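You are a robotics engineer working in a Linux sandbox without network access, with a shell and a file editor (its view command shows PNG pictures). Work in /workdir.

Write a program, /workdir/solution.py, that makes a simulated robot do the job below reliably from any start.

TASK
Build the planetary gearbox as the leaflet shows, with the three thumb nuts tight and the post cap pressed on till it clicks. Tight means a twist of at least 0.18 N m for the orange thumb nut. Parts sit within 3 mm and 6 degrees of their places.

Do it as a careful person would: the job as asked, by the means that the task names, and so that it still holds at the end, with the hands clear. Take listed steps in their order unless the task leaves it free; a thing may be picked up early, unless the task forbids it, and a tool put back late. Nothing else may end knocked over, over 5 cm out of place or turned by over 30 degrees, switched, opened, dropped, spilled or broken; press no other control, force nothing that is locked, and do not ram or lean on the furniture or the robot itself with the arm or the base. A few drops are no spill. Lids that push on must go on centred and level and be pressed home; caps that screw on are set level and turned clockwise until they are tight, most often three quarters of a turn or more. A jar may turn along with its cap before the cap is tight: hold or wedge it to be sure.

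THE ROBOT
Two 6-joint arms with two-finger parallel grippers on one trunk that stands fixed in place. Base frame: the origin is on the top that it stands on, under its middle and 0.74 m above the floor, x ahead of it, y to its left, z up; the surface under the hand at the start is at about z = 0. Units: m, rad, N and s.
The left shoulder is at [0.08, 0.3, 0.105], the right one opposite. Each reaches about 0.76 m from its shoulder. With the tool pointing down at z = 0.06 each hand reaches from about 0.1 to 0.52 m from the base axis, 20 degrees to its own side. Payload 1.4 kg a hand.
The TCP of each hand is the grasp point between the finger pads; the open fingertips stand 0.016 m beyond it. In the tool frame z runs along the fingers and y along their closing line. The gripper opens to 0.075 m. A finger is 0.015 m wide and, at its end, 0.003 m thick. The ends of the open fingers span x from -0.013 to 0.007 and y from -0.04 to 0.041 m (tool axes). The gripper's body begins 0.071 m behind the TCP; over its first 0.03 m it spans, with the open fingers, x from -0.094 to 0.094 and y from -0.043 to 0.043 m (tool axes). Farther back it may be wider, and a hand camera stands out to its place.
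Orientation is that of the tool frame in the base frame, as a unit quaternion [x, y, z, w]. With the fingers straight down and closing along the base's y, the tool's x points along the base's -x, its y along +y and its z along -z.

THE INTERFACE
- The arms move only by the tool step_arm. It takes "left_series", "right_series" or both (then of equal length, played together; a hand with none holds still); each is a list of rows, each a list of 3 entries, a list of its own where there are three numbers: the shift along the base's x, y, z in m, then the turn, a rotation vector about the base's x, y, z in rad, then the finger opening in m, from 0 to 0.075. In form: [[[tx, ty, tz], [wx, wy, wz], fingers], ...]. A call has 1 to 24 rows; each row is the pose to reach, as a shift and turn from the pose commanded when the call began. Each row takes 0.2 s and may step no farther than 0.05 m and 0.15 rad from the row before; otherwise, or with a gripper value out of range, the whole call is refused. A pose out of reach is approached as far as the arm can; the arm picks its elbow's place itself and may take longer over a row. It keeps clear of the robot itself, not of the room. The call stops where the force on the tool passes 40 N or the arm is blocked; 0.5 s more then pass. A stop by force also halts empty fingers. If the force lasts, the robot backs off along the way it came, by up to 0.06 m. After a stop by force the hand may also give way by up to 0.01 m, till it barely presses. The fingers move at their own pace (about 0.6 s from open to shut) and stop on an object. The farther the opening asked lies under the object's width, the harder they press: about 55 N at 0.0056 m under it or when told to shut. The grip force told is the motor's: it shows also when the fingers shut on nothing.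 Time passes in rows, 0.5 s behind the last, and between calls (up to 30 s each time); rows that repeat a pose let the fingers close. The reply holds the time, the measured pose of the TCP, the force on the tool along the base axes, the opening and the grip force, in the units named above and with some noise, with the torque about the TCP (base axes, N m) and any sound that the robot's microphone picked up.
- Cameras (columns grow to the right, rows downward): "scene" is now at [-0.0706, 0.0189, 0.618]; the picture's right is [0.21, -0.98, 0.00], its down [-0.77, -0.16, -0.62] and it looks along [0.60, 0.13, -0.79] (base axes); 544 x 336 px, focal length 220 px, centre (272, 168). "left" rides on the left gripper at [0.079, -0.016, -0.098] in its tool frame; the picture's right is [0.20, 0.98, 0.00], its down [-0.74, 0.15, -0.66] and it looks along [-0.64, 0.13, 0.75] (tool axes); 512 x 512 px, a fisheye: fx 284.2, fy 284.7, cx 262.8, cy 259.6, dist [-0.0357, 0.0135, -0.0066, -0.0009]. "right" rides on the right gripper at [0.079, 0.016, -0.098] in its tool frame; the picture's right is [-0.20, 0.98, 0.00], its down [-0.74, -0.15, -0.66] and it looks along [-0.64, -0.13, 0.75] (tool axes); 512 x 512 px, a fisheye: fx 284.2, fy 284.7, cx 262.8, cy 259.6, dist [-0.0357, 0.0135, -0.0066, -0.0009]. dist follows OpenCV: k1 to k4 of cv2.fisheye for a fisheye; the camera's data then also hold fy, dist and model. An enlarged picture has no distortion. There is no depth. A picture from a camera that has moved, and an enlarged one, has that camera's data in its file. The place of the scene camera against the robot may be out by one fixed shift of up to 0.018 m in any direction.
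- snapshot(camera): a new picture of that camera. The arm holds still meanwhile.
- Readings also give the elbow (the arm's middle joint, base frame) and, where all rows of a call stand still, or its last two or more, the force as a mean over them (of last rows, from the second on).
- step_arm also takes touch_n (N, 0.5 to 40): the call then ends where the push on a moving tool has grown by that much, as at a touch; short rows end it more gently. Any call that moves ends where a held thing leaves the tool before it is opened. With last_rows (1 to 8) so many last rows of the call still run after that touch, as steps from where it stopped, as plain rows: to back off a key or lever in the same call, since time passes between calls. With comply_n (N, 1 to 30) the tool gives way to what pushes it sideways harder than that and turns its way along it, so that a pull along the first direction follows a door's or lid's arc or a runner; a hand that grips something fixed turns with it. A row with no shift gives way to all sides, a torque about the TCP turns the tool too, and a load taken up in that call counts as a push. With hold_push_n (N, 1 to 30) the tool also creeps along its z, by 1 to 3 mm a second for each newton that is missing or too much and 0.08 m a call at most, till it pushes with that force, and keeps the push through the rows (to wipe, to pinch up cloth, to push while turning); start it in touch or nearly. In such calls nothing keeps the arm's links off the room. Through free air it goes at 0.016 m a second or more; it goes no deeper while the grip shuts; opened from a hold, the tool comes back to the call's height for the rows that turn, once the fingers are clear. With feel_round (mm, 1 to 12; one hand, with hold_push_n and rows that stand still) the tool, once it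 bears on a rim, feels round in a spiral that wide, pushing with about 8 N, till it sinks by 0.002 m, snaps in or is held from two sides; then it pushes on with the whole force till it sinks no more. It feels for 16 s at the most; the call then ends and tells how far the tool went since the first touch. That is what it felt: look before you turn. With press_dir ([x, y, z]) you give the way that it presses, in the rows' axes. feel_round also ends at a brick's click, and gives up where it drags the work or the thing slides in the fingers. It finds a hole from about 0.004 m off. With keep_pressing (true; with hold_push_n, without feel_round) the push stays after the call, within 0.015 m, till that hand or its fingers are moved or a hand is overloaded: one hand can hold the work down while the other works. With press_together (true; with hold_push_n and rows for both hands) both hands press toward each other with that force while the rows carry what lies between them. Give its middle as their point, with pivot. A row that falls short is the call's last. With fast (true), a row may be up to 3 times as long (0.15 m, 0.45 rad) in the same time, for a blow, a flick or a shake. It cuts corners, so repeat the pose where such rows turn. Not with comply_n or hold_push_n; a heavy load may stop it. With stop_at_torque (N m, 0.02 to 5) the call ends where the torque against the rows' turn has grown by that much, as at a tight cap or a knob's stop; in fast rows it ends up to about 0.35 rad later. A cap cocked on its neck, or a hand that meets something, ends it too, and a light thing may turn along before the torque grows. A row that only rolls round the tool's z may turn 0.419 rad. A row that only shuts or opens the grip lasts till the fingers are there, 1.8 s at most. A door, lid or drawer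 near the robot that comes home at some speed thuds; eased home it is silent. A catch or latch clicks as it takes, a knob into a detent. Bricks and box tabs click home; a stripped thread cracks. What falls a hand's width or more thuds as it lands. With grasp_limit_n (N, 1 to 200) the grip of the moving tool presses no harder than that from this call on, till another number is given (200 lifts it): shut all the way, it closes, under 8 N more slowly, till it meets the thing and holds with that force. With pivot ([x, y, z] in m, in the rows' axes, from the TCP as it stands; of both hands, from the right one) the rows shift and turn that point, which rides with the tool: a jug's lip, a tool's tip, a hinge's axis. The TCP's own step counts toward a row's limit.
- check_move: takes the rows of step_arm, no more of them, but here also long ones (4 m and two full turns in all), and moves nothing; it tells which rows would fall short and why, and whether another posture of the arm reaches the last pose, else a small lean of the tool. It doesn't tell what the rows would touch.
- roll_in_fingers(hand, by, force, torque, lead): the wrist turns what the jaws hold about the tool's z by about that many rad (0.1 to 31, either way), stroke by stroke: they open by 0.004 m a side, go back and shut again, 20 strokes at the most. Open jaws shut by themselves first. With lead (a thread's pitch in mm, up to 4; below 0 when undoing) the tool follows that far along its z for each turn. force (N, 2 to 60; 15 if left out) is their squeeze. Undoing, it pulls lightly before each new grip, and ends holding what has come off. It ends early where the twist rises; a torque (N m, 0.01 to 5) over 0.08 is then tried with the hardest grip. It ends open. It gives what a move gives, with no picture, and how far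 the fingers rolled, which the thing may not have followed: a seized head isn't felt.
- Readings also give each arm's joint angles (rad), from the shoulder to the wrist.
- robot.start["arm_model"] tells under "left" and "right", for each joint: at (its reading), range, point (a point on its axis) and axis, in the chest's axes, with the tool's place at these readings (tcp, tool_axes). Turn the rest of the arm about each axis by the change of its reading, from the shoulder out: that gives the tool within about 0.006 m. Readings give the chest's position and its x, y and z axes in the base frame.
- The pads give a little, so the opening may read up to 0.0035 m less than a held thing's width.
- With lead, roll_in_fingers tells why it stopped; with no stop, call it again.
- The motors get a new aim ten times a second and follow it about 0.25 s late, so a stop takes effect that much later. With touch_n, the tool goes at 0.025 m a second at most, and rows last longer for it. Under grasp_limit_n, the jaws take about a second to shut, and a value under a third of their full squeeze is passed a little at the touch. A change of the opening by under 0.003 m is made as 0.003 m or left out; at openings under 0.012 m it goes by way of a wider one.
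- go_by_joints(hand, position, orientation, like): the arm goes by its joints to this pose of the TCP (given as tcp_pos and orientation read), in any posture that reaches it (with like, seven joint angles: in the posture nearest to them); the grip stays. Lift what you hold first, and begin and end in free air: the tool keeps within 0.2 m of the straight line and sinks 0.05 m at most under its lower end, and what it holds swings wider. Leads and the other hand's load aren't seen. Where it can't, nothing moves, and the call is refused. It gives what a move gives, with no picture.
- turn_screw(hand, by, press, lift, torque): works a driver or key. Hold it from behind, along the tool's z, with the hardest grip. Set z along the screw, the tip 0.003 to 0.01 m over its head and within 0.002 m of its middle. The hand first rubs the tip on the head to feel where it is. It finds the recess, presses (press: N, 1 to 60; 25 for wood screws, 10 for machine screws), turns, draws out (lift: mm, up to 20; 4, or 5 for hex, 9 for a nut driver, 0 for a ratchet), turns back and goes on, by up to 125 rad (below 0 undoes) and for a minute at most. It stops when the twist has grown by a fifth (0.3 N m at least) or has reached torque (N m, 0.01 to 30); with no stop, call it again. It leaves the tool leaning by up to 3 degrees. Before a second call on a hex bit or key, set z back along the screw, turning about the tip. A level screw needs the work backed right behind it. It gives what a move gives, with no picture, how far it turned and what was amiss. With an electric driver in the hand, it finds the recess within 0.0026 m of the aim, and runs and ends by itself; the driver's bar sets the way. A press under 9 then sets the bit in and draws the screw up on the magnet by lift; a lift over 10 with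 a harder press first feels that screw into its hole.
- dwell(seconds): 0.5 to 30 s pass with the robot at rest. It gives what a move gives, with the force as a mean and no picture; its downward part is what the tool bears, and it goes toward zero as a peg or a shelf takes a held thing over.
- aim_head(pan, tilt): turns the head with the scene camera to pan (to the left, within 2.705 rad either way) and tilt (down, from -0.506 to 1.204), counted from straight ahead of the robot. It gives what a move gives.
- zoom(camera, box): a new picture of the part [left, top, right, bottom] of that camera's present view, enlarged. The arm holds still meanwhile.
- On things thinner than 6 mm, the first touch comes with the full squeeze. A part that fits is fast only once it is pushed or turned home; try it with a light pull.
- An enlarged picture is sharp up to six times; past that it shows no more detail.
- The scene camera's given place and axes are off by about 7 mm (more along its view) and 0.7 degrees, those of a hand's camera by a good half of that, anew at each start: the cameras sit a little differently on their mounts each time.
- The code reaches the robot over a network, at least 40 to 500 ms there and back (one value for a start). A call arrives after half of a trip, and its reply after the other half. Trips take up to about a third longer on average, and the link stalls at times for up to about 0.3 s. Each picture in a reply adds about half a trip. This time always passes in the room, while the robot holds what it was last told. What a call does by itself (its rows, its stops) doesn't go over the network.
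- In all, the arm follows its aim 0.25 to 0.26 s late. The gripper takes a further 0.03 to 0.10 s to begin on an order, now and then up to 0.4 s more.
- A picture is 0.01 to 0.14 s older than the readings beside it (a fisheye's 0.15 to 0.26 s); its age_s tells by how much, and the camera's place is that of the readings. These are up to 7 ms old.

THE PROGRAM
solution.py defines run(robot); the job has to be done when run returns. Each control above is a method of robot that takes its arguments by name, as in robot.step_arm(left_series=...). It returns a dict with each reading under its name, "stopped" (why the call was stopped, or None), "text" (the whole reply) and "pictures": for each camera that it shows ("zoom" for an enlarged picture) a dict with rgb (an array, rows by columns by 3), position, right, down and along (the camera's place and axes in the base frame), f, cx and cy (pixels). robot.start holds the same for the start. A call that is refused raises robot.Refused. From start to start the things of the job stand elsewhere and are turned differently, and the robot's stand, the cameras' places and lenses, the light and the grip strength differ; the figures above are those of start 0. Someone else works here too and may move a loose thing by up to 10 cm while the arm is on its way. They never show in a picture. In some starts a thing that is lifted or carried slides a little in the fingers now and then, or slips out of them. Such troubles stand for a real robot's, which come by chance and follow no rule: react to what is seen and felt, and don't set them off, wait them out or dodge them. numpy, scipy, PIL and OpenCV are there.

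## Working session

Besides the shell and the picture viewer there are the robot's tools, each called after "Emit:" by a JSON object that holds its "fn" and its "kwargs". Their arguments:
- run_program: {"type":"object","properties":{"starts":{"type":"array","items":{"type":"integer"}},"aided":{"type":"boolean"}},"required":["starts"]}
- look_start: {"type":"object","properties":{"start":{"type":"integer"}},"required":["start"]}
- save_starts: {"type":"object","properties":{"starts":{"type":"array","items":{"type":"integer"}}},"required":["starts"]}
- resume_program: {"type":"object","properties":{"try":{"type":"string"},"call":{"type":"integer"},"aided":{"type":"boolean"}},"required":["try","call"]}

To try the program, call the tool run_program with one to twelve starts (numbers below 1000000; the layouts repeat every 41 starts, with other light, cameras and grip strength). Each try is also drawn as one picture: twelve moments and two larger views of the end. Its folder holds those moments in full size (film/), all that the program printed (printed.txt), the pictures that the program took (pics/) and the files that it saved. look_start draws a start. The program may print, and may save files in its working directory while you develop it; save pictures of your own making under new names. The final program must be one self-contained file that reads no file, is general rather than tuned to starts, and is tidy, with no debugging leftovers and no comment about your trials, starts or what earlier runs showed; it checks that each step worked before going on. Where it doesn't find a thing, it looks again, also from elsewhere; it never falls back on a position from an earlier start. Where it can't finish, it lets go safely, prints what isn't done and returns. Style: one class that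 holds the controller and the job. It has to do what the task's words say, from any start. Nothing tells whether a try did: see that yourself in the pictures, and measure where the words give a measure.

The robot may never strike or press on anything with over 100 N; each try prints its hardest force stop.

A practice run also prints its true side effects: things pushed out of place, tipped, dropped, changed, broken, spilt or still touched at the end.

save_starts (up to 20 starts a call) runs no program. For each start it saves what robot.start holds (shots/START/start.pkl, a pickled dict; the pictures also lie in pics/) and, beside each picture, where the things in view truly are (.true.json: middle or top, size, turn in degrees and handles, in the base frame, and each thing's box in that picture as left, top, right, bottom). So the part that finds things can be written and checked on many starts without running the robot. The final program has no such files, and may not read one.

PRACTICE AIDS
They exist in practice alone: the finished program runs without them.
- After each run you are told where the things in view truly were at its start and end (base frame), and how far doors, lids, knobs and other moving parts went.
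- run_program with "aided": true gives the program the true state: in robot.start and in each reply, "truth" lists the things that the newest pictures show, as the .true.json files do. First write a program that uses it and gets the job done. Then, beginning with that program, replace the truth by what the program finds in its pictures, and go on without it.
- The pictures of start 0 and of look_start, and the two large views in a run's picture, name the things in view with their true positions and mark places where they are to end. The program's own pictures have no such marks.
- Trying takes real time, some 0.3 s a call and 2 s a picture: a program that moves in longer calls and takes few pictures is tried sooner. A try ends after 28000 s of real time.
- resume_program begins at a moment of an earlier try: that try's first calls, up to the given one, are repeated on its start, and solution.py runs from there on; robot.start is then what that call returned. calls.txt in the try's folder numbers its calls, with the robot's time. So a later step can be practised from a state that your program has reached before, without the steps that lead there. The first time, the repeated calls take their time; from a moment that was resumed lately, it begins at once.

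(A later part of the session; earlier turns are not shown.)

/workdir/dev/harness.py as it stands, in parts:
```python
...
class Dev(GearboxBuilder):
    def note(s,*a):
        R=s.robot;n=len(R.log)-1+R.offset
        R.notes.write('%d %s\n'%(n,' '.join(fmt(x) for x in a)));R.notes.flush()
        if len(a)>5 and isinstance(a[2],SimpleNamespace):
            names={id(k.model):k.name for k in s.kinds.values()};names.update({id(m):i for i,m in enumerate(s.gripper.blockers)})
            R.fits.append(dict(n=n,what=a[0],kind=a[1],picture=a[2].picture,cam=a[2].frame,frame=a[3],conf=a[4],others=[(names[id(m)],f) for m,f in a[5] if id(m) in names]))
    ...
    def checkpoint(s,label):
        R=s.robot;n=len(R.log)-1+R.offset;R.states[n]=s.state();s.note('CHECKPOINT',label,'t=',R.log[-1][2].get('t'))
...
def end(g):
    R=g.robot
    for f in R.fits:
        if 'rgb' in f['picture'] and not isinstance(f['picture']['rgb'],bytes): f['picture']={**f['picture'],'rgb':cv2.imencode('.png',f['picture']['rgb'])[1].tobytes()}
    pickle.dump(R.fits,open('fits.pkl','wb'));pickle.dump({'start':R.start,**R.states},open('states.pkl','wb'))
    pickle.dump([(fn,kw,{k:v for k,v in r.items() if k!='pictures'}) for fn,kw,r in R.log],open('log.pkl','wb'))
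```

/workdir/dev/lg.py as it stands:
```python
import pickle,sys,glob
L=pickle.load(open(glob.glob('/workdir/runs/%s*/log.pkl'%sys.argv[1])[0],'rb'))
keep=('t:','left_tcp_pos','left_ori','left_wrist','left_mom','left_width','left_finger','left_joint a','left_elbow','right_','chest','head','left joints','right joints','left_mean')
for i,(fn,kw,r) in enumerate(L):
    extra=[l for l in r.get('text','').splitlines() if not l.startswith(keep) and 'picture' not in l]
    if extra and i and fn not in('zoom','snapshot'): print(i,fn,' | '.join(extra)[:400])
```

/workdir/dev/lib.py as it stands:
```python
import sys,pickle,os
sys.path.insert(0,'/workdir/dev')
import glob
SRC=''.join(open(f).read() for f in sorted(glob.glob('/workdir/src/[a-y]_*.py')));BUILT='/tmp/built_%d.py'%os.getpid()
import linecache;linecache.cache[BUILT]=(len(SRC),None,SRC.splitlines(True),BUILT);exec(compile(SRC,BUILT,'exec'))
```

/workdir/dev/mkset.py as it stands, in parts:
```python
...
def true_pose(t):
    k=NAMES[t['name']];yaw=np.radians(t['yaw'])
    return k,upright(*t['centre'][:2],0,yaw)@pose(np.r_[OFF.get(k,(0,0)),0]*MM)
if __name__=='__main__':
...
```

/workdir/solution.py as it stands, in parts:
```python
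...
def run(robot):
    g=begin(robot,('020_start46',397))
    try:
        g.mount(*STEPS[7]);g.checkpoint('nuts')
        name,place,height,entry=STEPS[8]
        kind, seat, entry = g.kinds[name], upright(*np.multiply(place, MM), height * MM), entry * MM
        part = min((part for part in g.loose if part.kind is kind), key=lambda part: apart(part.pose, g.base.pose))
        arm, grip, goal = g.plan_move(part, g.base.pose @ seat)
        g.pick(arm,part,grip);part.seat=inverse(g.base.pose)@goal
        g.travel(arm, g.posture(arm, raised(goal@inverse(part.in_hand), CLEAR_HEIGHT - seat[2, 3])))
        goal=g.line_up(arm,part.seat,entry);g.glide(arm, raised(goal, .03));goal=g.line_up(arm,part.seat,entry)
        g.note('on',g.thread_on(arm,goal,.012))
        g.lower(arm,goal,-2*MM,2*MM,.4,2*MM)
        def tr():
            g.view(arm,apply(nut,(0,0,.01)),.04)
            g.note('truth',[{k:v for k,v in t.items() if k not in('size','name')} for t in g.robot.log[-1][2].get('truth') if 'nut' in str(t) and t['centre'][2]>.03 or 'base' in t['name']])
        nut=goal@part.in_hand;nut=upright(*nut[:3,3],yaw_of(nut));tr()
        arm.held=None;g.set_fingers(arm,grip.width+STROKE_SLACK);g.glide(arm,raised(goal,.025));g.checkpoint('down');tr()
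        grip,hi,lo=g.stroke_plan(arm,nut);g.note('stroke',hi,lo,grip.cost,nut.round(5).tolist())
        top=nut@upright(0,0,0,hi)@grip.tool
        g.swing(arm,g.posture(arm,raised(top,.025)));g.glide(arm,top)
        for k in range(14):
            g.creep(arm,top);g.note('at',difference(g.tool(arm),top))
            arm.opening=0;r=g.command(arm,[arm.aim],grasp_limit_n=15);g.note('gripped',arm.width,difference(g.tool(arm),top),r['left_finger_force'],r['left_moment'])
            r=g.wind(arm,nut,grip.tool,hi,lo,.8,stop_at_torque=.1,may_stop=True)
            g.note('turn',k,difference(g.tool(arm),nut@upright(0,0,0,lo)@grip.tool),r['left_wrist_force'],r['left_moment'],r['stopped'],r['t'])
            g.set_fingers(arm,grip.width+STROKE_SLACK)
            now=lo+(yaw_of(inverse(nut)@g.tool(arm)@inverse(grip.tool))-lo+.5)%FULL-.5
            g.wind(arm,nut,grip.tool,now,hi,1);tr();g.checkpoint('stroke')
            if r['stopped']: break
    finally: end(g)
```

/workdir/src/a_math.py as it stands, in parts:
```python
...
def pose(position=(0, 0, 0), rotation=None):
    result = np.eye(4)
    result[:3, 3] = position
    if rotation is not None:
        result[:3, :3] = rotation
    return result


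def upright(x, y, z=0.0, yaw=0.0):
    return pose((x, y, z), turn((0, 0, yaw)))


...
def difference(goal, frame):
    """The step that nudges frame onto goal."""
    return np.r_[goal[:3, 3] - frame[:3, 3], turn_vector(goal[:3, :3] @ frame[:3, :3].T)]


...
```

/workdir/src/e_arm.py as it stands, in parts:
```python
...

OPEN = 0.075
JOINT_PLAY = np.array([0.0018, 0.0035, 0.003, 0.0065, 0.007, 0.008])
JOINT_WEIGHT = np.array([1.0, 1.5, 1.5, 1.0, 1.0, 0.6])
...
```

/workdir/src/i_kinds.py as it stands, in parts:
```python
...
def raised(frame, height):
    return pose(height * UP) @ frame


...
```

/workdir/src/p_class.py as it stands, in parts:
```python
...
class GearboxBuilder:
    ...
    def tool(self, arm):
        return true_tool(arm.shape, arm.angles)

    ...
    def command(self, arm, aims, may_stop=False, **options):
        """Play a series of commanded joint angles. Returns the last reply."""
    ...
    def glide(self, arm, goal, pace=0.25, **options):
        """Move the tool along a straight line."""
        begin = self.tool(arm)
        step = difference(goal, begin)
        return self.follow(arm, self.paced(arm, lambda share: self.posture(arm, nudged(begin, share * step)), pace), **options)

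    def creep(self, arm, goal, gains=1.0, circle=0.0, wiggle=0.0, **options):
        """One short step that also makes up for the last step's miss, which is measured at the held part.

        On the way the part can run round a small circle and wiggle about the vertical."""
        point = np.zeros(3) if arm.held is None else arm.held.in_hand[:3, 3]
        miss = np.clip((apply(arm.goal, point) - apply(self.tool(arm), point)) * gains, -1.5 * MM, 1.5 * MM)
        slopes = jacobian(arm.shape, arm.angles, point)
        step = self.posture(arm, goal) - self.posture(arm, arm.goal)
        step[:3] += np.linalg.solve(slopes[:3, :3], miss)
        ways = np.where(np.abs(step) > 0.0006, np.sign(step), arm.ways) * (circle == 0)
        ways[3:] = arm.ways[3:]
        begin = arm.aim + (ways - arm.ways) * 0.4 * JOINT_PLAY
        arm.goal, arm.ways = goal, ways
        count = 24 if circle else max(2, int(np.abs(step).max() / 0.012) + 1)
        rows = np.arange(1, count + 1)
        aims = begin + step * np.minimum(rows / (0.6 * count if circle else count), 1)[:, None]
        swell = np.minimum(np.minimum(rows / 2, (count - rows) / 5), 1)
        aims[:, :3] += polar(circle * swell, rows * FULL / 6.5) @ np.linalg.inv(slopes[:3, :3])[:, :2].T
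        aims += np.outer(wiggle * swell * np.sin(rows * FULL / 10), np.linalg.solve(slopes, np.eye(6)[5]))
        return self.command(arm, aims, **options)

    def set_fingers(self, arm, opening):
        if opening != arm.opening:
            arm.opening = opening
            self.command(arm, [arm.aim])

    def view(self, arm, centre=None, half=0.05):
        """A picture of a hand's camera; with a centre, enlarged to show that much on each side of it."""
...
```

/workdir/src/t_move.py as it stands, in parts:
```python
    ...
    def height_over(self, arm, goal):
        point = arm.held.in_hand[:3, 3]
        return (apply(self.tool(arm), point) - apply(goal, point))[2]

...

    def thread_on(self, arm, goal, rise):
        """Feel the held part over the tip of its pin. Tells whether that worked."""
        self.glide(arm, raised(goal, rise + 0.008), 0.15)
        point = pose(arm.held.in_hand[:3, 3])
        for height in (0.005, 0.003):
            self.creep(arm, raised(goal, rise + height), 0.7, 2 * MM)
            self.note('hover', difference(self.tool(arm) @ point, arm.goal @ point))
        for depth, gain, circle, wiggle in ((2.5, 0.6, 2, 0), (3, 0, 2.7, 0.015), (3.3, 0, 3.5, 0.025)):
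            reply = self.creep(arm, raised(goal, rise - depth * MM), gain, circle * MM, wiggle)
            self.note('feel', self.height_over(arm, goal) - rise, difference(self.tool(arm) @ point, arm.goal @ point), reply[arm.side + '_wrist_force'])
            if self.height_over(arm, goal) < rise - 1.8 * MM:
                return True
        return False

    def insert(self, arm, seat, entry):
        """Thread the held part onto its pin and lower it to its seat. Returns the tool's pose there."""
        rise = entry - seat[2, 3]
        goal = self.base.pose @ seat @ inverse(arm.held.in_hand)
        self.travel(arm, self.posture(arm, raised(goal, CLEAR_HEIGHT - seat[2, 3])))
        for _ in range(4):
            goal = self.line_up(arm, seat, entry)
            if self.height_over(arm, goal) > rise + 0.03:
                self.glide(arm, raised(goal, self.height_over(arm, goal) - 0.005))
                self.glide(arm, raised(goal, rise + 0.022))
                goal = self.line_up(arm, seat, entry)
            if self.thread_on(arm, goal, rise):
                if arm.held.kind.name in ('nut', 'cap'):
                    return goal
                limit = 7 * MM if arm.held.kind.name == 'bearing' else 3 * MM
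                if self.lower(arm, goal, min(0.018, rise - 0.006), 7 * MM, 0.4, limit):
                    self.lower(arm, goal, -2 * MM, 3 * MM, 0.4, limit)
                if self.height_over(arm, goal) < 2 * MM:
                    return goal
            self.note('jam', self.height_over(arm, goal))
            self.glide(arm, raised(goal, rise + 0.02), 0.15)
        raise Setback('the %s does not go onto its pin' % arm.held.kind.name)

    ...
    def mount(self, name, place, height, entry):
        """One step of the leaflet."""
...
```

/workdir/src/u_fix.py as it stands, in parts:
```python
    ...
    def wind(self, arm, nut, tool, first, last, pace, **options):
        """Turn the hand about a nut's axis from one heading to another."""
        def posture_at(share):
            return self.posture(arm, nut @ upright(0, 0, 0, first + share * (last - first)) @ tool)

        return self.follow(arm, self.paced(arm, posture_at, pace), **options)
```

```bash
cd /workdir; cat runs/022_start46/printed.txt; grep -v -E ' (fine|base|hover) ' runs/022_start46/notes.txt | sed "s/'foot_top_z'/z/g;s/'centre'//g;s/, 'tilt': 0//g" | cut -c1-260; python dev/lg.py 022
```

```text
397 CHECKPOINT cover t= 596.4
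397 plan cover left 0.6757 (301.5 196.4 58.0 y21.7 t0.0)
401 examine cover  (395.7 -51.0 0.0 y37.1 t0.0) 0.6181  0.6022
409 at pick cover [-0.0 1.5 -1.0|0.2 -0.0 -0.0]
410 width cover -0.0012
415 held cover  (303.1 195.1 109.5 y22.2 t0.8) 0.6335  [1.1 -1.8 0.8|-0.8 -0.2 0.3]
420 held cover  (302.4 196.9 100.0 y21.7 t0.3) 0.6855  [-0.2 -0.0 0.1|0.0 0.1 -0.2]
424 feel -0.002381 [0.1 -1.0 0.1|-0.2 -0.1 0.3] [1.0, 0.7, 0.2]
425 lower 0.01439 [0.4 0.1 0.5|-0.2 -0.2 0.6] [0.5, 0.2, 0.3] 0
426 lower 0.0112 [-0.2 -1.3 0.3|-0.2 -0.4 0.2] [1.5, -0.3, 0.9] 0
427 lower 0.007147 [0.5 -0.6 -0.7|-0.3 -0.3 0.4] [0.4, 1.0, -0.5] 0
428 lower 0.006284 [0.3 -0.3 1.4|-0.2 -0.2 0.5] [0.3, -0.9, 0.6] 0
429 lower 0.001187 [0.2 -0.4 -0.7|-0.2 -0.2 0.4] [-0.1, 0.7, 0.8] 0
430 lower -0.0006906 [0.5 -0.1 0.4|-0.2 -0.4 0.5] [0.6, 0.2, 2.2] 0
431 lower -0.001958 [0.3 -0.6 0.5|-0.3 -0.3 0.5] [1.3, -0.6, 7.3] 0
433 CHECKPOINT nuts t= 655.8
433 plan nut left 0.9262 (363.8 186.7 66.0 y81.6 t0.0)
437 examine nut  (453.1 123.6 0.0 y13.0 t0.0) 0.7244  0.7671
445 at pick nut [0.6 1.0 0.2|0.1 -0.0 0.1]
446 width nut -0.0023
451 held nut  (359.8 187.9 109.4 y83.1 t0.7) 0.7862  [-3.3 1.4 2.1|0.1 0.5 1.6]
455 held nut  (364.4 190.0 94.1 y83.3 t0.1) 0.7945  [0.2 -0.0 -0.1|0.0 -0.1 0.1]
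459 feel 0.0002949 [-0.2 -0.2 2.8|-0.0 -0.3 0.3] [-0.1, -0.1, 5.3]
460 feel 0.0002909 [-0.3 -0.8 3.3|-0.1 -0.4 0.4] [-2.2, 0.1, 4.0]
461 feel 0.0001932 [-0.1 -0.3 3.5|-0.4 -0.3 0.5] [-2.2, 0.9, 3.4]
461 on False
462 truth [{: [0.31, 0.195, 0.045], 'yaw': -98.0, z: [0.0, 0.089]}, {: [0.363, 0.189, 0.086], 'yaw': 84.0, 'tilt': 1, z: [0.078, 0.094]}]
464 CHECKPOINT down t= 714.6
465 truth [{: [0.31, 0.195, 0.045], 'yaw': -98.0, z: [0.0, 0.089]}]
465 stroke 6.458 2.443 0.225 [[0.11602, -0.99325, 0.0, 0.36423], [0.99325, 0.11602, 0.0, 0.18903], [0.0, 0.0, 1.0, 0.06656], [0.0, 0.0, 0.0, 1.0]]
468 at [-0.6 -1.0 -1.1|-0.2 0.1 0.1]
469 gripped 0.0052 [-0.7 -0.6 -0.5|-0.5 0.0 0.3] 18.7 [0.01, 0.01, 0.0]
471 turn 0 [-0.1 -1.2 -1.0|0.1 -0.3 0.7] [1.5, -0.3, 1.6] [-0.02, 0.04, 0.0] None 740.2
475 truth [{: [0.31, 0.195, 0.045], 'yaw': -98.0, z: [0.0, 0.089]}]
475 CHECKPOINT stroke t= None
476 at [0.0 -0.3 -0.1|0.1 -0.2 -0.1]
477 gripped 0.0052 [-0.3 0.5 -0.3|-0.0 0.0 0.6] 17.8 [0.01, 0.0, 0.04]
479 turn 1 [-0.0 -1.0 -0.9|-0.2 -0.1 0.4] [-0.6, -1.2, 0.1] [-0.03, -0.03, 0.06] None 768.7
483 truth [{: [0.31, 0.195, 0.045], 'yaw': -98.0, z: [0.0, 0.089]}]
483 CHECKPOINT stroke t= None
484 at [1.8 -0.2 0.6|-0.1 -0.5 -0.0]
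485 gripped 0.0055 [0.0 0.1 1.2|0.0 -0.1 -0.0] 10.8 [-0.01, 0.02, -0.04]
487 turn 2 [0.7 -0.0 -1.1|-0.1 -0.7 0.4] [2.1, 0.3, 0.1] [-0.02, 0.07, 0.02] None 794.7
491 truth [{: [0.31, 0.195, 0.045], 'yaw': -98.0, z: [0.0, 0.089]}]
491 CHECKPOINT stroke t= None
492 at [1.2 -0.5 0.5|-0.1 -0.7 -0.2]
493 gripped 0.0052 [-0.5 -0.0 0.2|-0.1 -0.4 0.1] 18.1 [-0.04, 0.01, 0.04]
495 turn 3 [0.4 -0.4 -0.9|0.1 -0.4 0.7] [-0.4, 0.8, -0.1] [-0.01, -0.04, 0.07] None 822.1
499 truth [{: [0.31, 0.195, 0.045], 'yaw': -98.0, z: [0.0, 0.089]}]
499 CHECKPOINT stroke t= None
500 at [1.1 0.4 -0.7|-0.2 -0.5 -0.0]
501 gripped 0.0052 [-0.2 0.2 -0.7|-0.2 -0.1 0.1] 18 [-0.02, -0.03, 0.0]
503 turn 4 [0.6 -0.5 -1.3|0.2 -0.2 0.7] [1.5, -0.5, 0.4] [0.02, -0.01, 0.04] None 849.3
507 truth [{: [0.31, 0.195, 0.045], 'yaw': -98.0, z: [0.0, 0.089]}]
507 CHECKPOINT stroke t= None
508 at [0.7 -0.0 -0.5|0.0 -0.4 -0.0]
509 gripped 0.0052 [0.2 -0.4 0.2|-0.1 -0.4 0.3] 19.3 [-0.01, -0.01, 0.03]
511 turn 5 [0.2 -1.0 -0.9|0.2 -0.5 1.0] [1.1, -0.6, 1.8] [-0.03, 0.0, 0.06] None 875
515 truth [{: [0.31, 0.195, 0.045], 'yaw': -98.0, z: [0.0, 0.089]}]
515 CHECKPOINT stroke t= None
516 at [0.0 0.7 -0.5|0.0 -0.5 0.1]
517 gripped 0.0052 [0.1 0.9 0.6|-0.2 -0.5 0.1] 19.1 [0.02, -0.04, 0.06]
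519 turn 6 [0.9 -0.1 -1.4|0.1 -0.5 0.6] [2.7, -1.4, 0.4] [-0.02, 0.01, 0.01] None 901.3
523 truth [{: [0.31, 0.195, 0.045], 'yaw': -98.0, z: [0.0, 0.089]}]
523 CHECKPOINT stroke t= None
524 at [1.2 0.1 -0.3|-0.2 -0.5 0.1]
525 gripped 0.0052 [0.1 0.5 -0.2|-0.1 -0.2 0.5] 18.5 [-0.02, 0.05, 0.01]
527 turn 7 [0.8 -0.4 -1.2|0.2 -0.4 1.0] [2.8, -1.2, -0.7] [0.01, -0.03, 0.06] None 929.2
531 truth [{: [0.31, 0.195, 0.045], 'yaw': -98.0, z: [0.0, 0.089]}]
531 CHECKPOINT stroke t= None
532 at [-0.4 0.1 0.3|-0.1 -0.5 0.4]
533 gripped 0.0052 [-0.1 -0.1 0.3|-0.1 -0.5 0.4] 18.8 [-0.04, 0.01, -0.04]
535 turn 8 [0.4 -0.6 -1.4|0.2 -0.5 0.7] [1.3, -0.5, -0.1] [-0.04, -0.02, 0.04] None 958
539 truth [{: [0.31, 0.195, 0.045], 'yaw': -98.0, z: [0.0, 0.089]}]
539 CHECKPOINT stroke t= None
540 at [0.8 -0.4 -1.0|-0.1 -0.5 -0.1]
541 gripped 0.0055 [-0.4 0.3 0.1|-0.1 -0.6 -0.0] 11.4 [-0.01, 0.0, 0.01]
543 turn 9 [0.9 -0.7 -1.6|0.2 -0.4 0.7] [3.3, -0.8, -0.1] [0.0, 0.05, 0.04] None 982.6
547 truth [{: [0.31, 0.195, 0.045], 'yaw': -98.0, z: [0.0, 0.089]}]
547 CHECKPOINT stroke t= None
548 at [-0.4 -0.4 -0.4|-0.1 -0.5 0.1]
549 gripped 0.0052 [-0.1 -0.9 0.7|-0.1 -0.5 0.1] 18.5 [-0.01, -0.01, 0.04]
551 turn 10 [0.8 -0.1 -1.2|0.3 -0.7 1.1] [1.5, -0.3, 3.9] [0.0, -0.02, 0.04] None 1009
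555 truth [{: [0.31, 0.195, 0.045], 'yaw': -98.0, z: [0.0, 0.089]}]
555 CHECKPOINT stroke t= None
556 at [1.3 -1.0 0.7|-0.1 -0.6 -0.0]
557 gripped 0.0052 [-0.1 -0.9 -0.0|-0.1 -0.2 0.3] 18.8 [-0.07, -0.02, 0.0]
559 turn 11 [0.9 -0.2 -1.3|0.1 -0.8 0.6] [2.3, -0.8, 0.5] [0.04, 0.03, 0.03] None 1036
563 truth [{: [0.31, 0.195, 0.045], 'yaw': -98.0, z: [0.0, 0.089]}]
563 CHECKPOINT stroke t= None
564 at [-0.5 0.5 -0.2|-0.1 -0.5 0.1]
565 gripped 0.0052 [0.2 -0.1 0.5|-0.2 -0.7 0.3] 18.1 [0.01, 0.06, 0.03]
567 turn 12 [0.7 -0.3 -1.1|0.4 -0.9 1.0] [1.4, -0.8, 0.5] [-0.01, -0.01, 0.06] None 1062
571 truth [{: [0.31, 0.195, 0.045], 'yaw': -98.0, z: [0.0, 0.089]}]
571 CHECKPOINT stroke t= None
572 at [-0.7 -0.7 -0.8|-0.1 -0.4 -0.0]
573 gripped 0.0052 [-0.2 -1.3 -0.3|-0.1 -0.5 0.3] 18.3 [-0.05, -0.03, 0.01]
575 turn 13 [1.0 -0.3 -1.6|0.4 -0.5 0.8] [2.0, -1.7, 0.7] [0.03, 0.0, 0.04] None 1089
579 truth [{: [0.31, 0.195, 0.045], 'yaw': -98.0, z: [0.0, 0.089]}]
579 CHECKPOINT stroke t= None
```

```bash
cd /workdir; grep -E '^(4[45][0-9]) ' runs/022_start46/notes.txt | cut -c1-130; grep '^466 truth' runs/021_start46/notes.txt | grep -o "{'name': 'orange[^}]*}"; python dev/fits.py 022 450,451,455 3 0.9
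```

```text
445 at pick nut [0.6 1.0 0.2|0.1 -0.0 0.1]
446 width nut -0.0023
450 base base  (302.9 197.6 0.6 y-98.0 t0.0) 0.7147  [0.7 1.8 0.6|0.0 -0.0 0.4]
451 held nut  (359.8 187.9 109.4 y83.1 t0.7) 0.7862  [-3.3 1.4 2.1|0.1 0.5 1.6]
451 fine base  (303.1 197.7 0.6 y-98.0 t0.0) 0.5971  [0.1 0.1 0.0|-0.0 -0.0 0.0]
454 base base  (302.6 197.7 0.5 y-98.1 t0.0) 0.7073  [-0.3 0.1 0.5|0.0 -0.0 -0.1]
455 held nut  (364.4 190.0 94.1 y83.3 t0.1) 0.7945  [0.2 -0.0 -0.1|0.0 -0.1 0.1]
455 fine base  (302.7 197.8 0.5 y-98.1 t0.0) 0.5883  [0.1 0.1 -0.0|-0.0 -0.0 0.0]
457 hover [1.5 -0.6 -0.9|-0.1 0.0 0.4]
458 hover [-1.2 0.3 -1.1|0.1 0.1 0.4]
459 feel 0.0002949 [-0.2 -0.2 2.8|-0.0 -0.3 0.3] [-0.1, -0.1, 5.3]
{'name': 'orange thumb nut', 'centre': [0.26, -0.042, 0.008], 'size': [0.025, 0.024, 0.016], 'yaw': -13.0, 'tilt': 0, 'foot_top_z': [0.0, 0.016]}
{'name': 'orange thumb nut', 'centre': [0.078, 0.158, 0.008], 'size': [0.025, 0.024, 0.016], 'yaw': -107.0, 'tilt': 0, 'foot_top_z': [0.0, 0.016]}
{'name': 'orange thumb nut', 'centre': [0.362, 0.187, 0.08], 'size': [0.025, 0.024, 0.016], 'yaw': 85.0, 'tilt': 0, 'foot_top_z': [0.072, 0.088]}
```

View /tmp/m.png

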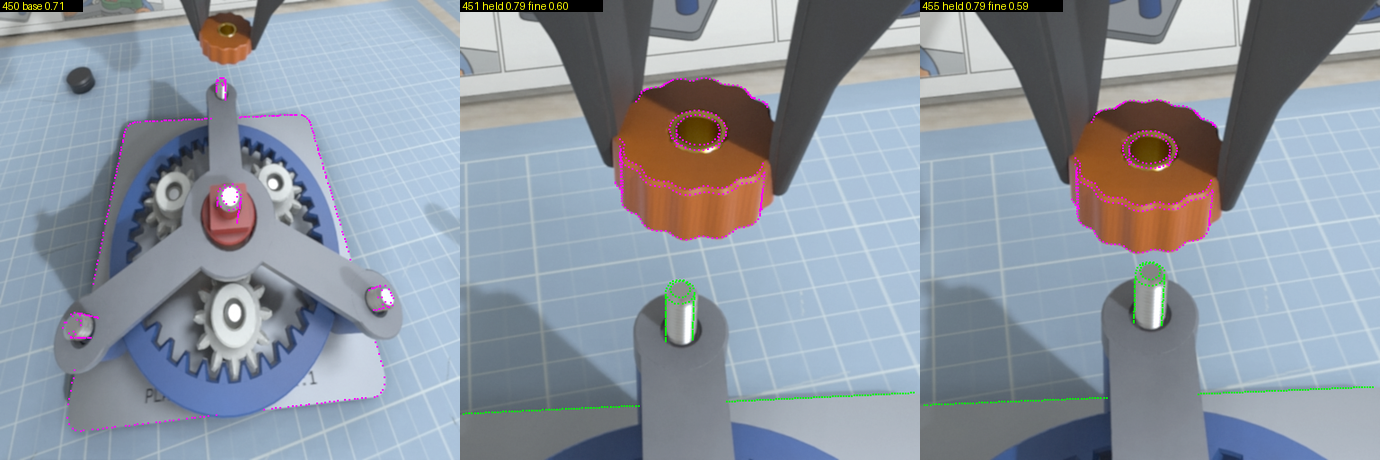

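```bash
cd /workdir; python - <<'E'
s=open('src/p_class.py').read()
s=s.replace("(0.6 * count if circle else count)","(10 if circle else count)").replace("np.minimum(np.minimum(rows / 2, (count - rows) / 5), 1)","np.minimum(np.minimum(rows / 4, (count - rows) / 13), 1)")
s=s.replace("On the way the part can run round a small circle","On the way the part can run round a small spiral")
open('src/p_class.py','w').write(s)
s=open('src/t_move.py').read()
a=s.index("    def thread_on(");b=s.index("    def insert(")
s=s[:a]+'''    def thread_on(self, arm, goal, rise):
        """Feel the held part over the tip of its pin, with a light push. Tells whether that worked."""
        self.glide(arm, raised(goal, rise + 0.008), 0.15)
        point = pose(arm.held.in_hand[:3, 3])
        for height in (0.005, 0.003):
            idle = self.creep(arm, raised(goal, rise + height), (0.6, 0.6, 0.4), 2 * MM)[arm.side + '_wrist_force'][2]
            self.note('hover', difference(self.tool(arm) @ point, arm.goal @ point), idle)
        depth = 2.8 * MM
        for gain, circle, wiggle in ((0.4, 2.2, 0), (0, 2.6, 0.012), (0, 1.6, 0), (0, 3.4, 0.025), (0, 4.2, 0.015)):
            reply = self.creep(arm, raised(goal, rise - depth), (gain, gain, 0), circle * MM, wiggle)
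            self.note('feel', self.height_over(arm, goal) - rise, difference(self.tool(arm) @ point, arm.goal @ point), reply[arm.side + '_wrist_force'])
            if self.height_over(arm, goal) < rise - 1.8 * MM:
                return True
            push = reply[arm.side + '_wrist_force'][2] - idle
            depth = min(depth + np.clip((8 - push) / STIFFNESS, -0.5 * MM, 1.5 * MM), 5.5 * MM)
        return False

'''+s[b:]
open('src/t_move.py','w').write(s)
s=open('src/e_arm.py').read()
s=s.replace("OPEN = 0.075\n","OPEN, STIFFNESS = 0.075, 3500.0\n")
open('src/e_arm.py','w').write(s)
s=open('solution.py').read()
s=s.replace("('020_start46',397)","('022_start46',433)").replace("        g.mount(*STEPS[7]);g.checkpoint('nuts')\n","")
s=s.replace("g.note('on',g.thread_on(arm,goal,.012))","assert g.thread_on(arm,goal,.012)")
s=s.replace("            if r['stopped']: break","            if r['stopped'] or arm.width<.01: break")
s=s.replace("        name,place","        g.view(g.arms['left']);print([(t['name'],t['centre']) for t in g.robot.log[-1][2]['truth'] if 'cover' in t['name'] or 'sun' in t['name']])\n        name,place")
s=s.replace("            r=g.wind(arm,nut,grip.tool,hi,lo","            assert arm.width>.015\n            r=g.wind(arm,nut,grip.tool,hi,lo")
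open('solution.py','w').write(s)
E
```

```text
(no output)
```

Emit:
{"fn": "resume_program", "kwargs": {"try": "022_start46", "call": 433, "aided": true}}

```text
start 46: the program ran to its end; ended at 805 s after 67 calls; force stops 0; side effects: none; picture: runs/023_start46/film.png
truly, at the start (base frame, m): gearbox base middle [0.31, 0.195, 0.045], turned -98.0 degrees; sealed bearing middle [0.291, 0.45, 0.005], turned 103.0 degrees; planet carrier middle [0.169, 0.268, 0.016], turned -108.0 degrees; ring gear middle [0.411, 0.421, 0.024], turned 86.0 degrees; planet gear middle [0.307, 0.54, 0.014], turned -11.0 degrees; planet gear middle [0.245, 0.394, 0.014], turned 166.0 degrees; planet gear middle [0.121, 0.505, 0.014], turned -114.0 degrees; sun gear middle [0.467, 0.211, 0.025], turned 153.0 degrees; three-armed cover middle [0.388, -0.064, 0.004], turned 157.0 degrees; hand crank middle [0.267, 0.019, 0.018], turned 103.0 degrees; orange thumb nut middle [0.26, -0.042, 0.008], turned -13.0 degrees; orange thumb nut middle [0.078, 0.158, 0.008], turned -107.0 degrees; orange thumb nut middle [0.452, 0.126, 0.008], turned 13.0 degrees; post cap middle [0.435, 0.296, 0.008], turned 36.0 degrees; yellow fuse middle [0.395, -0.248, 0.017], turned -90.0 degrees; radio module middle [0.445, -0.248, 0.024], turned -90.0 degrees
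truly, at the end (base frame, m): gearbox base middle [0.31, 0.195, 0.045], turned -98.0 degrees; sealed bearing middle [0.301, 0.196, 0.015], turned 35.0 degrees; planet carrier middle [0.305, 0.202, 0.035], turned 144.0 degrees; ring gear middle [0.298, 0.204, 0.034], turned 22.0 degrees; planet gear middle [0.313, 0.168, 0.041], turned -128.0 degrees; planet gear middle [0.271, 0.2, 0.041], turned 110.0 degrees; planet gear middle [0.319, 0.22, 0.041], turned -97.0 degrees; sun gear middle [0.301, 0.196, 0.052], turned 172.0 degrees; three-armed cover middle [0.291, 0.184, 0.062], turned 142.0 degrees; hand crank middle [0.267, 0.019, 0.018], turned 103.0 degrees; orange thumb nut middle [0.26, -0.042, 0.008], turned -13.0 degrees; orange thumb nut middle [0.078, 0.158, 0.008], turned -107.0 degrees; orange thumb nut middle [0.362, 0.187, 0.078], turned 62.0 degrees; leaflet middle [0.604, 0.222, 0.133], turned -90.0 degrees; plug-in relay middle [0.295, -0.248, 0.019], turned -90.0 degrees; red fuse middle [0.245, -0.248, 0.017], turned -90.0 degrees
[('sun gear', [0.301, 0.196, 0.052]), ('three-armed cover', [0.291, 0.184, 0.062])]
```

```bash
cd /workdir; R=$(ls runs | tail -1); echo $R; head -3 runs/$R/printed.txt; grep -v -E ' (fine|base|CHECKPOINT) ' runs/$R/notes.txt | sed "s/'foot_top_z'/z/g;s/'centre'//g;s/, 'tilt': 0//g" | cut -c1-200; python dev/lg.py $R
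```

```text
023_start46
[('sun gear', [0.301, 0.196, 0.052]), ('three-armed cover', [0.291, 0.184, 0.062])]
434 plan nut left 0.9262 (363.8 186.7 66.0 y81.6 t0.0)
438 examine nut  (453.2 124.2 0.0 y13.1 t0.0) 0.7542  0.7666
446 at pick nut [-0.1 1.0 -0.6|-0.2 -0.0 0.1]
447 width nut -0.0026
452 held nut  (365.8 186.5 108.4 y82.0 t0.8) 0.6031  [0.2 0.5 0.5|-0.2 -0.9 0.4]
456 held nut  (363.5 188.9 94.7 y82.9 t0.1) 0.7229  [-0.4 0.0 0.4|-0.1 0.0 0.6]
458 hover [-0.7 -0.7 -3.1|0.1 0.5 0.3] -1
459 hover [-0.1 0.2 -1.6|-0.0 0.2 0.3] 0
460 feel -0.003739 [1.0 -0.6 -0.9|-0.1 0.1 0.4] [-0.5, 0.6, 0.1]
461 lower 0.006761 [0.8 -0.6 -0.4|-0.1 0.1 0.3] [1.5, -1.2, 1.1] 0
462 lower 0.005576 [1.2 -0.3 0.4|-0.2 -0.2 0.3] [3.0, -2.1, 2.9] 0
463 lower 0.005087 [1.1 -0.6 1.9|-0.3 -0.6 0.3] [3.0, -1.0, 7.0] 0
464 lower 0.004592 [1.0 -0.5 3.0|-0.3 -0.7 0.3] [2.4, -1.2, 11.4] 0
465 truth [{: [0.31, 0.195, 0.045], 'yaw': -98.0, z: [0.0, 0.089]}, {: [0.362, 0.187, 0.08], 'yaw': 85.0, z: [0.072, 0.088]}]
468 truth [{: [0.31, 0.195, 0.045], 'yaw': -98.0, z: [0.0, 0.089]}, {: [0.362, 0.187, 0.08], 'yaw': 85.0, z: [0.072, 0.088]}]
468 stroke 6.458 2.443 0.225 [[0.12441, -0.99223, 0.0, 0.36368], [0.99223, 0.12441, 0.0, 0.18792], [0.0, 0.0, 1.0, 0.06624], [0.0, 0.0, 0.0, 1.0]]
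471 at [1.7 -1.0 0.7|-0.1 -0.2 0.3]
472 gripped 0.0241 [-0.1 -0.9 0.1|-0.0 0.2 0.2] 12.3 [-0.02, -0.04, -0.02]
474 turn 0 [0.2 0.3 -0.9|-0.3 -0.5 1.1] [1.0, -0.5, 1.2] [-0.08, 0.05, 0.04] None 731.1
478 truth [{: [0.31, 0.195, 0.045], 'yaw': -98.0, z: [0.0, 0.089]}, {: [0.362, 0.187, 0.079], 'yaw': -138.0, z: [0.071, 0.087]}]
479 at [1.7 -0.1 -0.0|0.2 -0.1 0.1]
480 gripped 0.0244 [0.2 -0.1 0.3|0.2 0.0 0.1] 14 [0.02, 0.06, -0.02]
482 turn 1 [0.2 0.2 -1.1|-0.2 -0.4 0.9] [0.1, -1.3, 0.7] [0.02, -0.05, 0.05] None 757
486 truth [{: [0.31, 0.195, 0.045], 'yaw': -98.0, z: [0.0, 0.089]}, {: [0.362, 0.187, 0.079], 'yaw': -5.0, z: [0.071, 0.087]}]
487 at [3.2 -0.0 1.0|0.0 -0.6 0.1]
488 gripped 0.0241 [0.2 0.3 1.3|0.1 0.1 0.1] 14 [-0.02, 0.01, 0.01]
490 turn 2 [-0.5 -0.7 -0.1|-0.3 -0.3 1.2] [-3.0, 0.6, -0.3] [-0.05, -0.05, 0.04] None 782.4
494 truth [{: [0.31, 0.195, 0.045], 'yaw': -98.0, z: [0.0, 0.089]}, {: [0.362, 0.187, 0.078], 'yaw': 124.0, z: [0.07, 0.086]}]
495 at [1.4 0.0 0.2|0.0 -0.1 0.1]
496 gripped 0.0238 [0.6 -0.0 0.5|-0.0 0.2 0.4] 12.9 [0.04, -0.04, -0.05]
497 turn 3 [0.6 -0.1 0.2|1.0 -0.1 165.6] [2.0, 0.8, 1.5] [-0.12, -0.13, -0.05] stopped in row 16 (left hand): the torque grew by the amount asked; the commanded pose is now the measured one 800.6
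500 truth [{: [0.31, 0.195, 0.045], 'yaw': -98.0, z: [0.0, 0.089]}, {: [0.362, 0.187, 0.078], 'yaw': 62.0, z: [0.07, 0.086]}]
64 step_arm stopped in row 16 (left hand): the torque grew by the amount asked; the commanded pose is now the measured one
```

```bash
cd /workdir
python - <<'E'
s=open('solution.py').read()
a=s.index("        for k in range(14):")
s=s[:a]+'''        def nutyaw():
            return [(t['yaw'],t['foot_top_z'][0]) for t in g.robot.log[-1][2].get('truth') if 'nut' in str(t) and t['centre'][2]>.03 or 'base' in t['name']]
        for k in range(11):
            g.creep(arm,top)
            arm.opening=0;r=g.command(arm,[arm.aim],grasp_limit_n=15)
            assert arm.width>.015
            for a,b in zip(np.linspace(hi,lo,4),np.linspace(hi,lo,4)[1:]):
                r=g.wind(arm,nut,grip.tool,a,b,1)
                g.note('turn',k,difference(g.tool(arm),nut@upright(0,0,0,b)@grip.tool),r['left_wrist_force'],r['left_moment'],r['left_finger_force'],nutyaw())
            g.set_fingers(arm,grip.width+STROKE_SLACK)
            g.wind(arm,nut,grip.tool,lo,hi,1)
        g.checkpoint('seated');mid=(hi+lo)/2+.3;g.wind(arm,nut,grip.tool,hi,mid,1);top=nut@upright(0,0,0,mid)@grip.tool
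        for force in (15,25,35,200):
            g.creep(arm,top);arm.opening=0;r=g.command(arm,[arm.aim],grasp_limit_n=force);g.note('grip',force,r['left_finger_force'],r['left_moment'])
            for k in range(8):
                r=g.wind(arm,nut,grip.tool,mid-.07*k,mid-.07*k-.07,.3)
                g.note('tight',k,difference(g.tool(arm),nut@upright(0,0,0,mid-.07*k-.07)@grip.tool),r['left_wrist_force'],r['left_moment'],r['left_finger_force'],nutyaw())
            g.set_fingers(arm,grip.width+STROKE_SLACK);g.wind(arm,nut,grip.tool,mid-.56,mid,1)
    finally: end(g)
'''
open('solution.py','w').write(s)
E
```

```text
(no output)
```

Emit:
{"fn": "resume_program", "kwargs": {"try": "022_start46", "call": 433, "aided": true}}

```text
start 46: the program crashed; ended at 650 s after 2 calls; force stops 2, the hardest at 41 N; side effects: none; picture: runs/024_start46/film.png
truly, at the start (base frame, m): gearbox base middle [0.31, 0.195, 0.045], turned -98.0 degrees; sealed bearing middle [0.291, 0.45, 0.005], turned 103.0 degrees; planet carrier middle [0.169, 0.268, 0.016], turned -108.0 degrees; ring gear middle [0.411, 0.421, 0.024], turned 86.0 degrees; planet gear middle [0.307, 0.54, 0.014], turned -11.0 degrees; planet gear middle [0.245, 0.394, 0.014], turned 166.0 degrees; planet gear middle [0.121, 0.505, 0.014], turned -114.0 degrees; sun gear middle [0.467, 0.211, 0.025], turned 153.0 degrees; three-armed cover middle [0.388, -0.064, 0.004], turned 157.0 degrees; hand crank middle [0.267, 0.019, 0.018], turned 103.0 degrees; orange thumb nut middle [0.26, -0.042, 0.008], turned -13.0 degrees; orange thumb nut middle [0.078, 0.158, 0.008], turned -107.0 degrees; orange thumb nut middle [0.452, 0.126, 0.008], turned 13.0 degrees; post cap middle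 [0.435, 0.296, 0.008], turned 36.0 degrees; yellow fuse middle [0.395, -0.248, 0.017], turned -90.0 degrees; radio module middle [0.445, -0.248, 0.024], turned -90.0 degrees
truly, at the end (base frame, m): gearbox base middle [0.305, 0.189, 0.045], turned -96.0 degrees; sealed bearing middle [0.295, 0.452, 0.005], turned 102.0 degrees; planet carrier middle [0.169, 0.268, 0.016], turned -108.0 degrees; ring gear middle [0.411, 0.421, 0.024], turned 86.0 degrees; planet gear middle [0.307, 0.54, 0.014], turned -11.0 degrees; planet gear middle [0.245, 0.394, 0.014], turned 166.0 degrees; sun gear middle [0.467, 0.211, 0.025], turned 153.0 degrees; three-armed cover middle [0.388, -0.064, 0.004], turned 157.0 degrees; hand crank middle [0.267, 0.019, 0.018], turned 103.0 degrees; orange thumb nut middle [0.26, -0.042, 0.008], turned -13.0 degrees; orange thumb nut middle [0.078, 0.158, 0.008], turned -107.0 degrees; orange thumb nut middle [0.452, 0.126, 0.008], turned 13.0 degrees; post cap middle [0.435, 0.296, 0.008], turned 36.0 degrees; plug-in relay middle [0.295, -0.248, 0.019], turned -90.0 degrees; red fuse middle [0.245, -0.248, 0.017], turned -90.0 degrees; terminal plug middle [0.195, -0.248, 0.019], turned -90.0 degrees
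[('sun gear', [0.467, 0.211, 0.025]), ('three-armed cover', [0.388, -0.064, 0.004])]
Traceback (most recent call last):
  File "solution.py", line 10, in run
    g.pick(arm,part,grip);part.seat=inverse(g.base.pose)@goal
    ~~~~~~^^^^^^^^^^^^^^^
  File "/tmp/built_4959.py", line 1412, in pick
    self.travel(arm, self.posture(arm, raised(planned @ grip.tool, PICK_LIFT)))
    ~~~~~~~~~~~^^^^^^^^^^^^^^^^^^^^^^^^^^^^^^^^^^^^^^^^^^^^^^^^^^^^^^^^^^^^^^^^
  File "/tmp/built_4959.py", line 1143, in travel
    self.swing(arm, *best[1], goal)
    ~~~~~~~~~~^^^^^^^^^^^^^^^^^^^^^
  File "/tmp/built_4959.py", line 1042, in swing
    self.follow(arm, self.paced(arm, along_path([arm.angles, *corners])))
    ~~~~~~~~~~~^^^^^^^^^^^^^^^^^^^^^^^^^^^^^^^^^^^^^^^^^^^^^^^^^^^^^^^^^^
  File "/tmp/built_4959.py", line 1026, in follow
    return self.command(arm, aims, **options)
           ~~~~~~~~~~~~^^^^^^^^^^^^^^^^^^^^^^
  File "/tmp/built_4959.py", line 1003, in command
    reply = self.ask('step_arm', **{arm.side + '_series': rows}, **options)
  File "/tmp/built_4959.py", line 980, in ask
    reply = getattr(self.robot, name)(**arguments)
  File "/workdir/dev/rec.py", line 7, in f
    r=getattr(s.robot,fn)(**kw);s.log.append((fn,dict(kw,tag=s.tag),r));return r
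Refused: row 1 steps farther than a row can; nothing moved
```

```bash
cd /workdir; R=$(ls runs | tail -1); echo $R; head -3 runs/$R/printed.txt; grep -v -E ' (fine|base|CHECKPOINT|truth|hover|held|lower) ' runs/$R/notes.txt | cut -c1-150; python dev/lg.py $R
```

```text
024_start46
[('sun gear', [0.467, 0.211, 0.025]), ('three-armed cover', [0.388, -0.064, 0.004])]
Traceback (most recent call last):
434 plan nut left 0.9262 (363.8 186.7 66.0 y81.6 t0.0)
```

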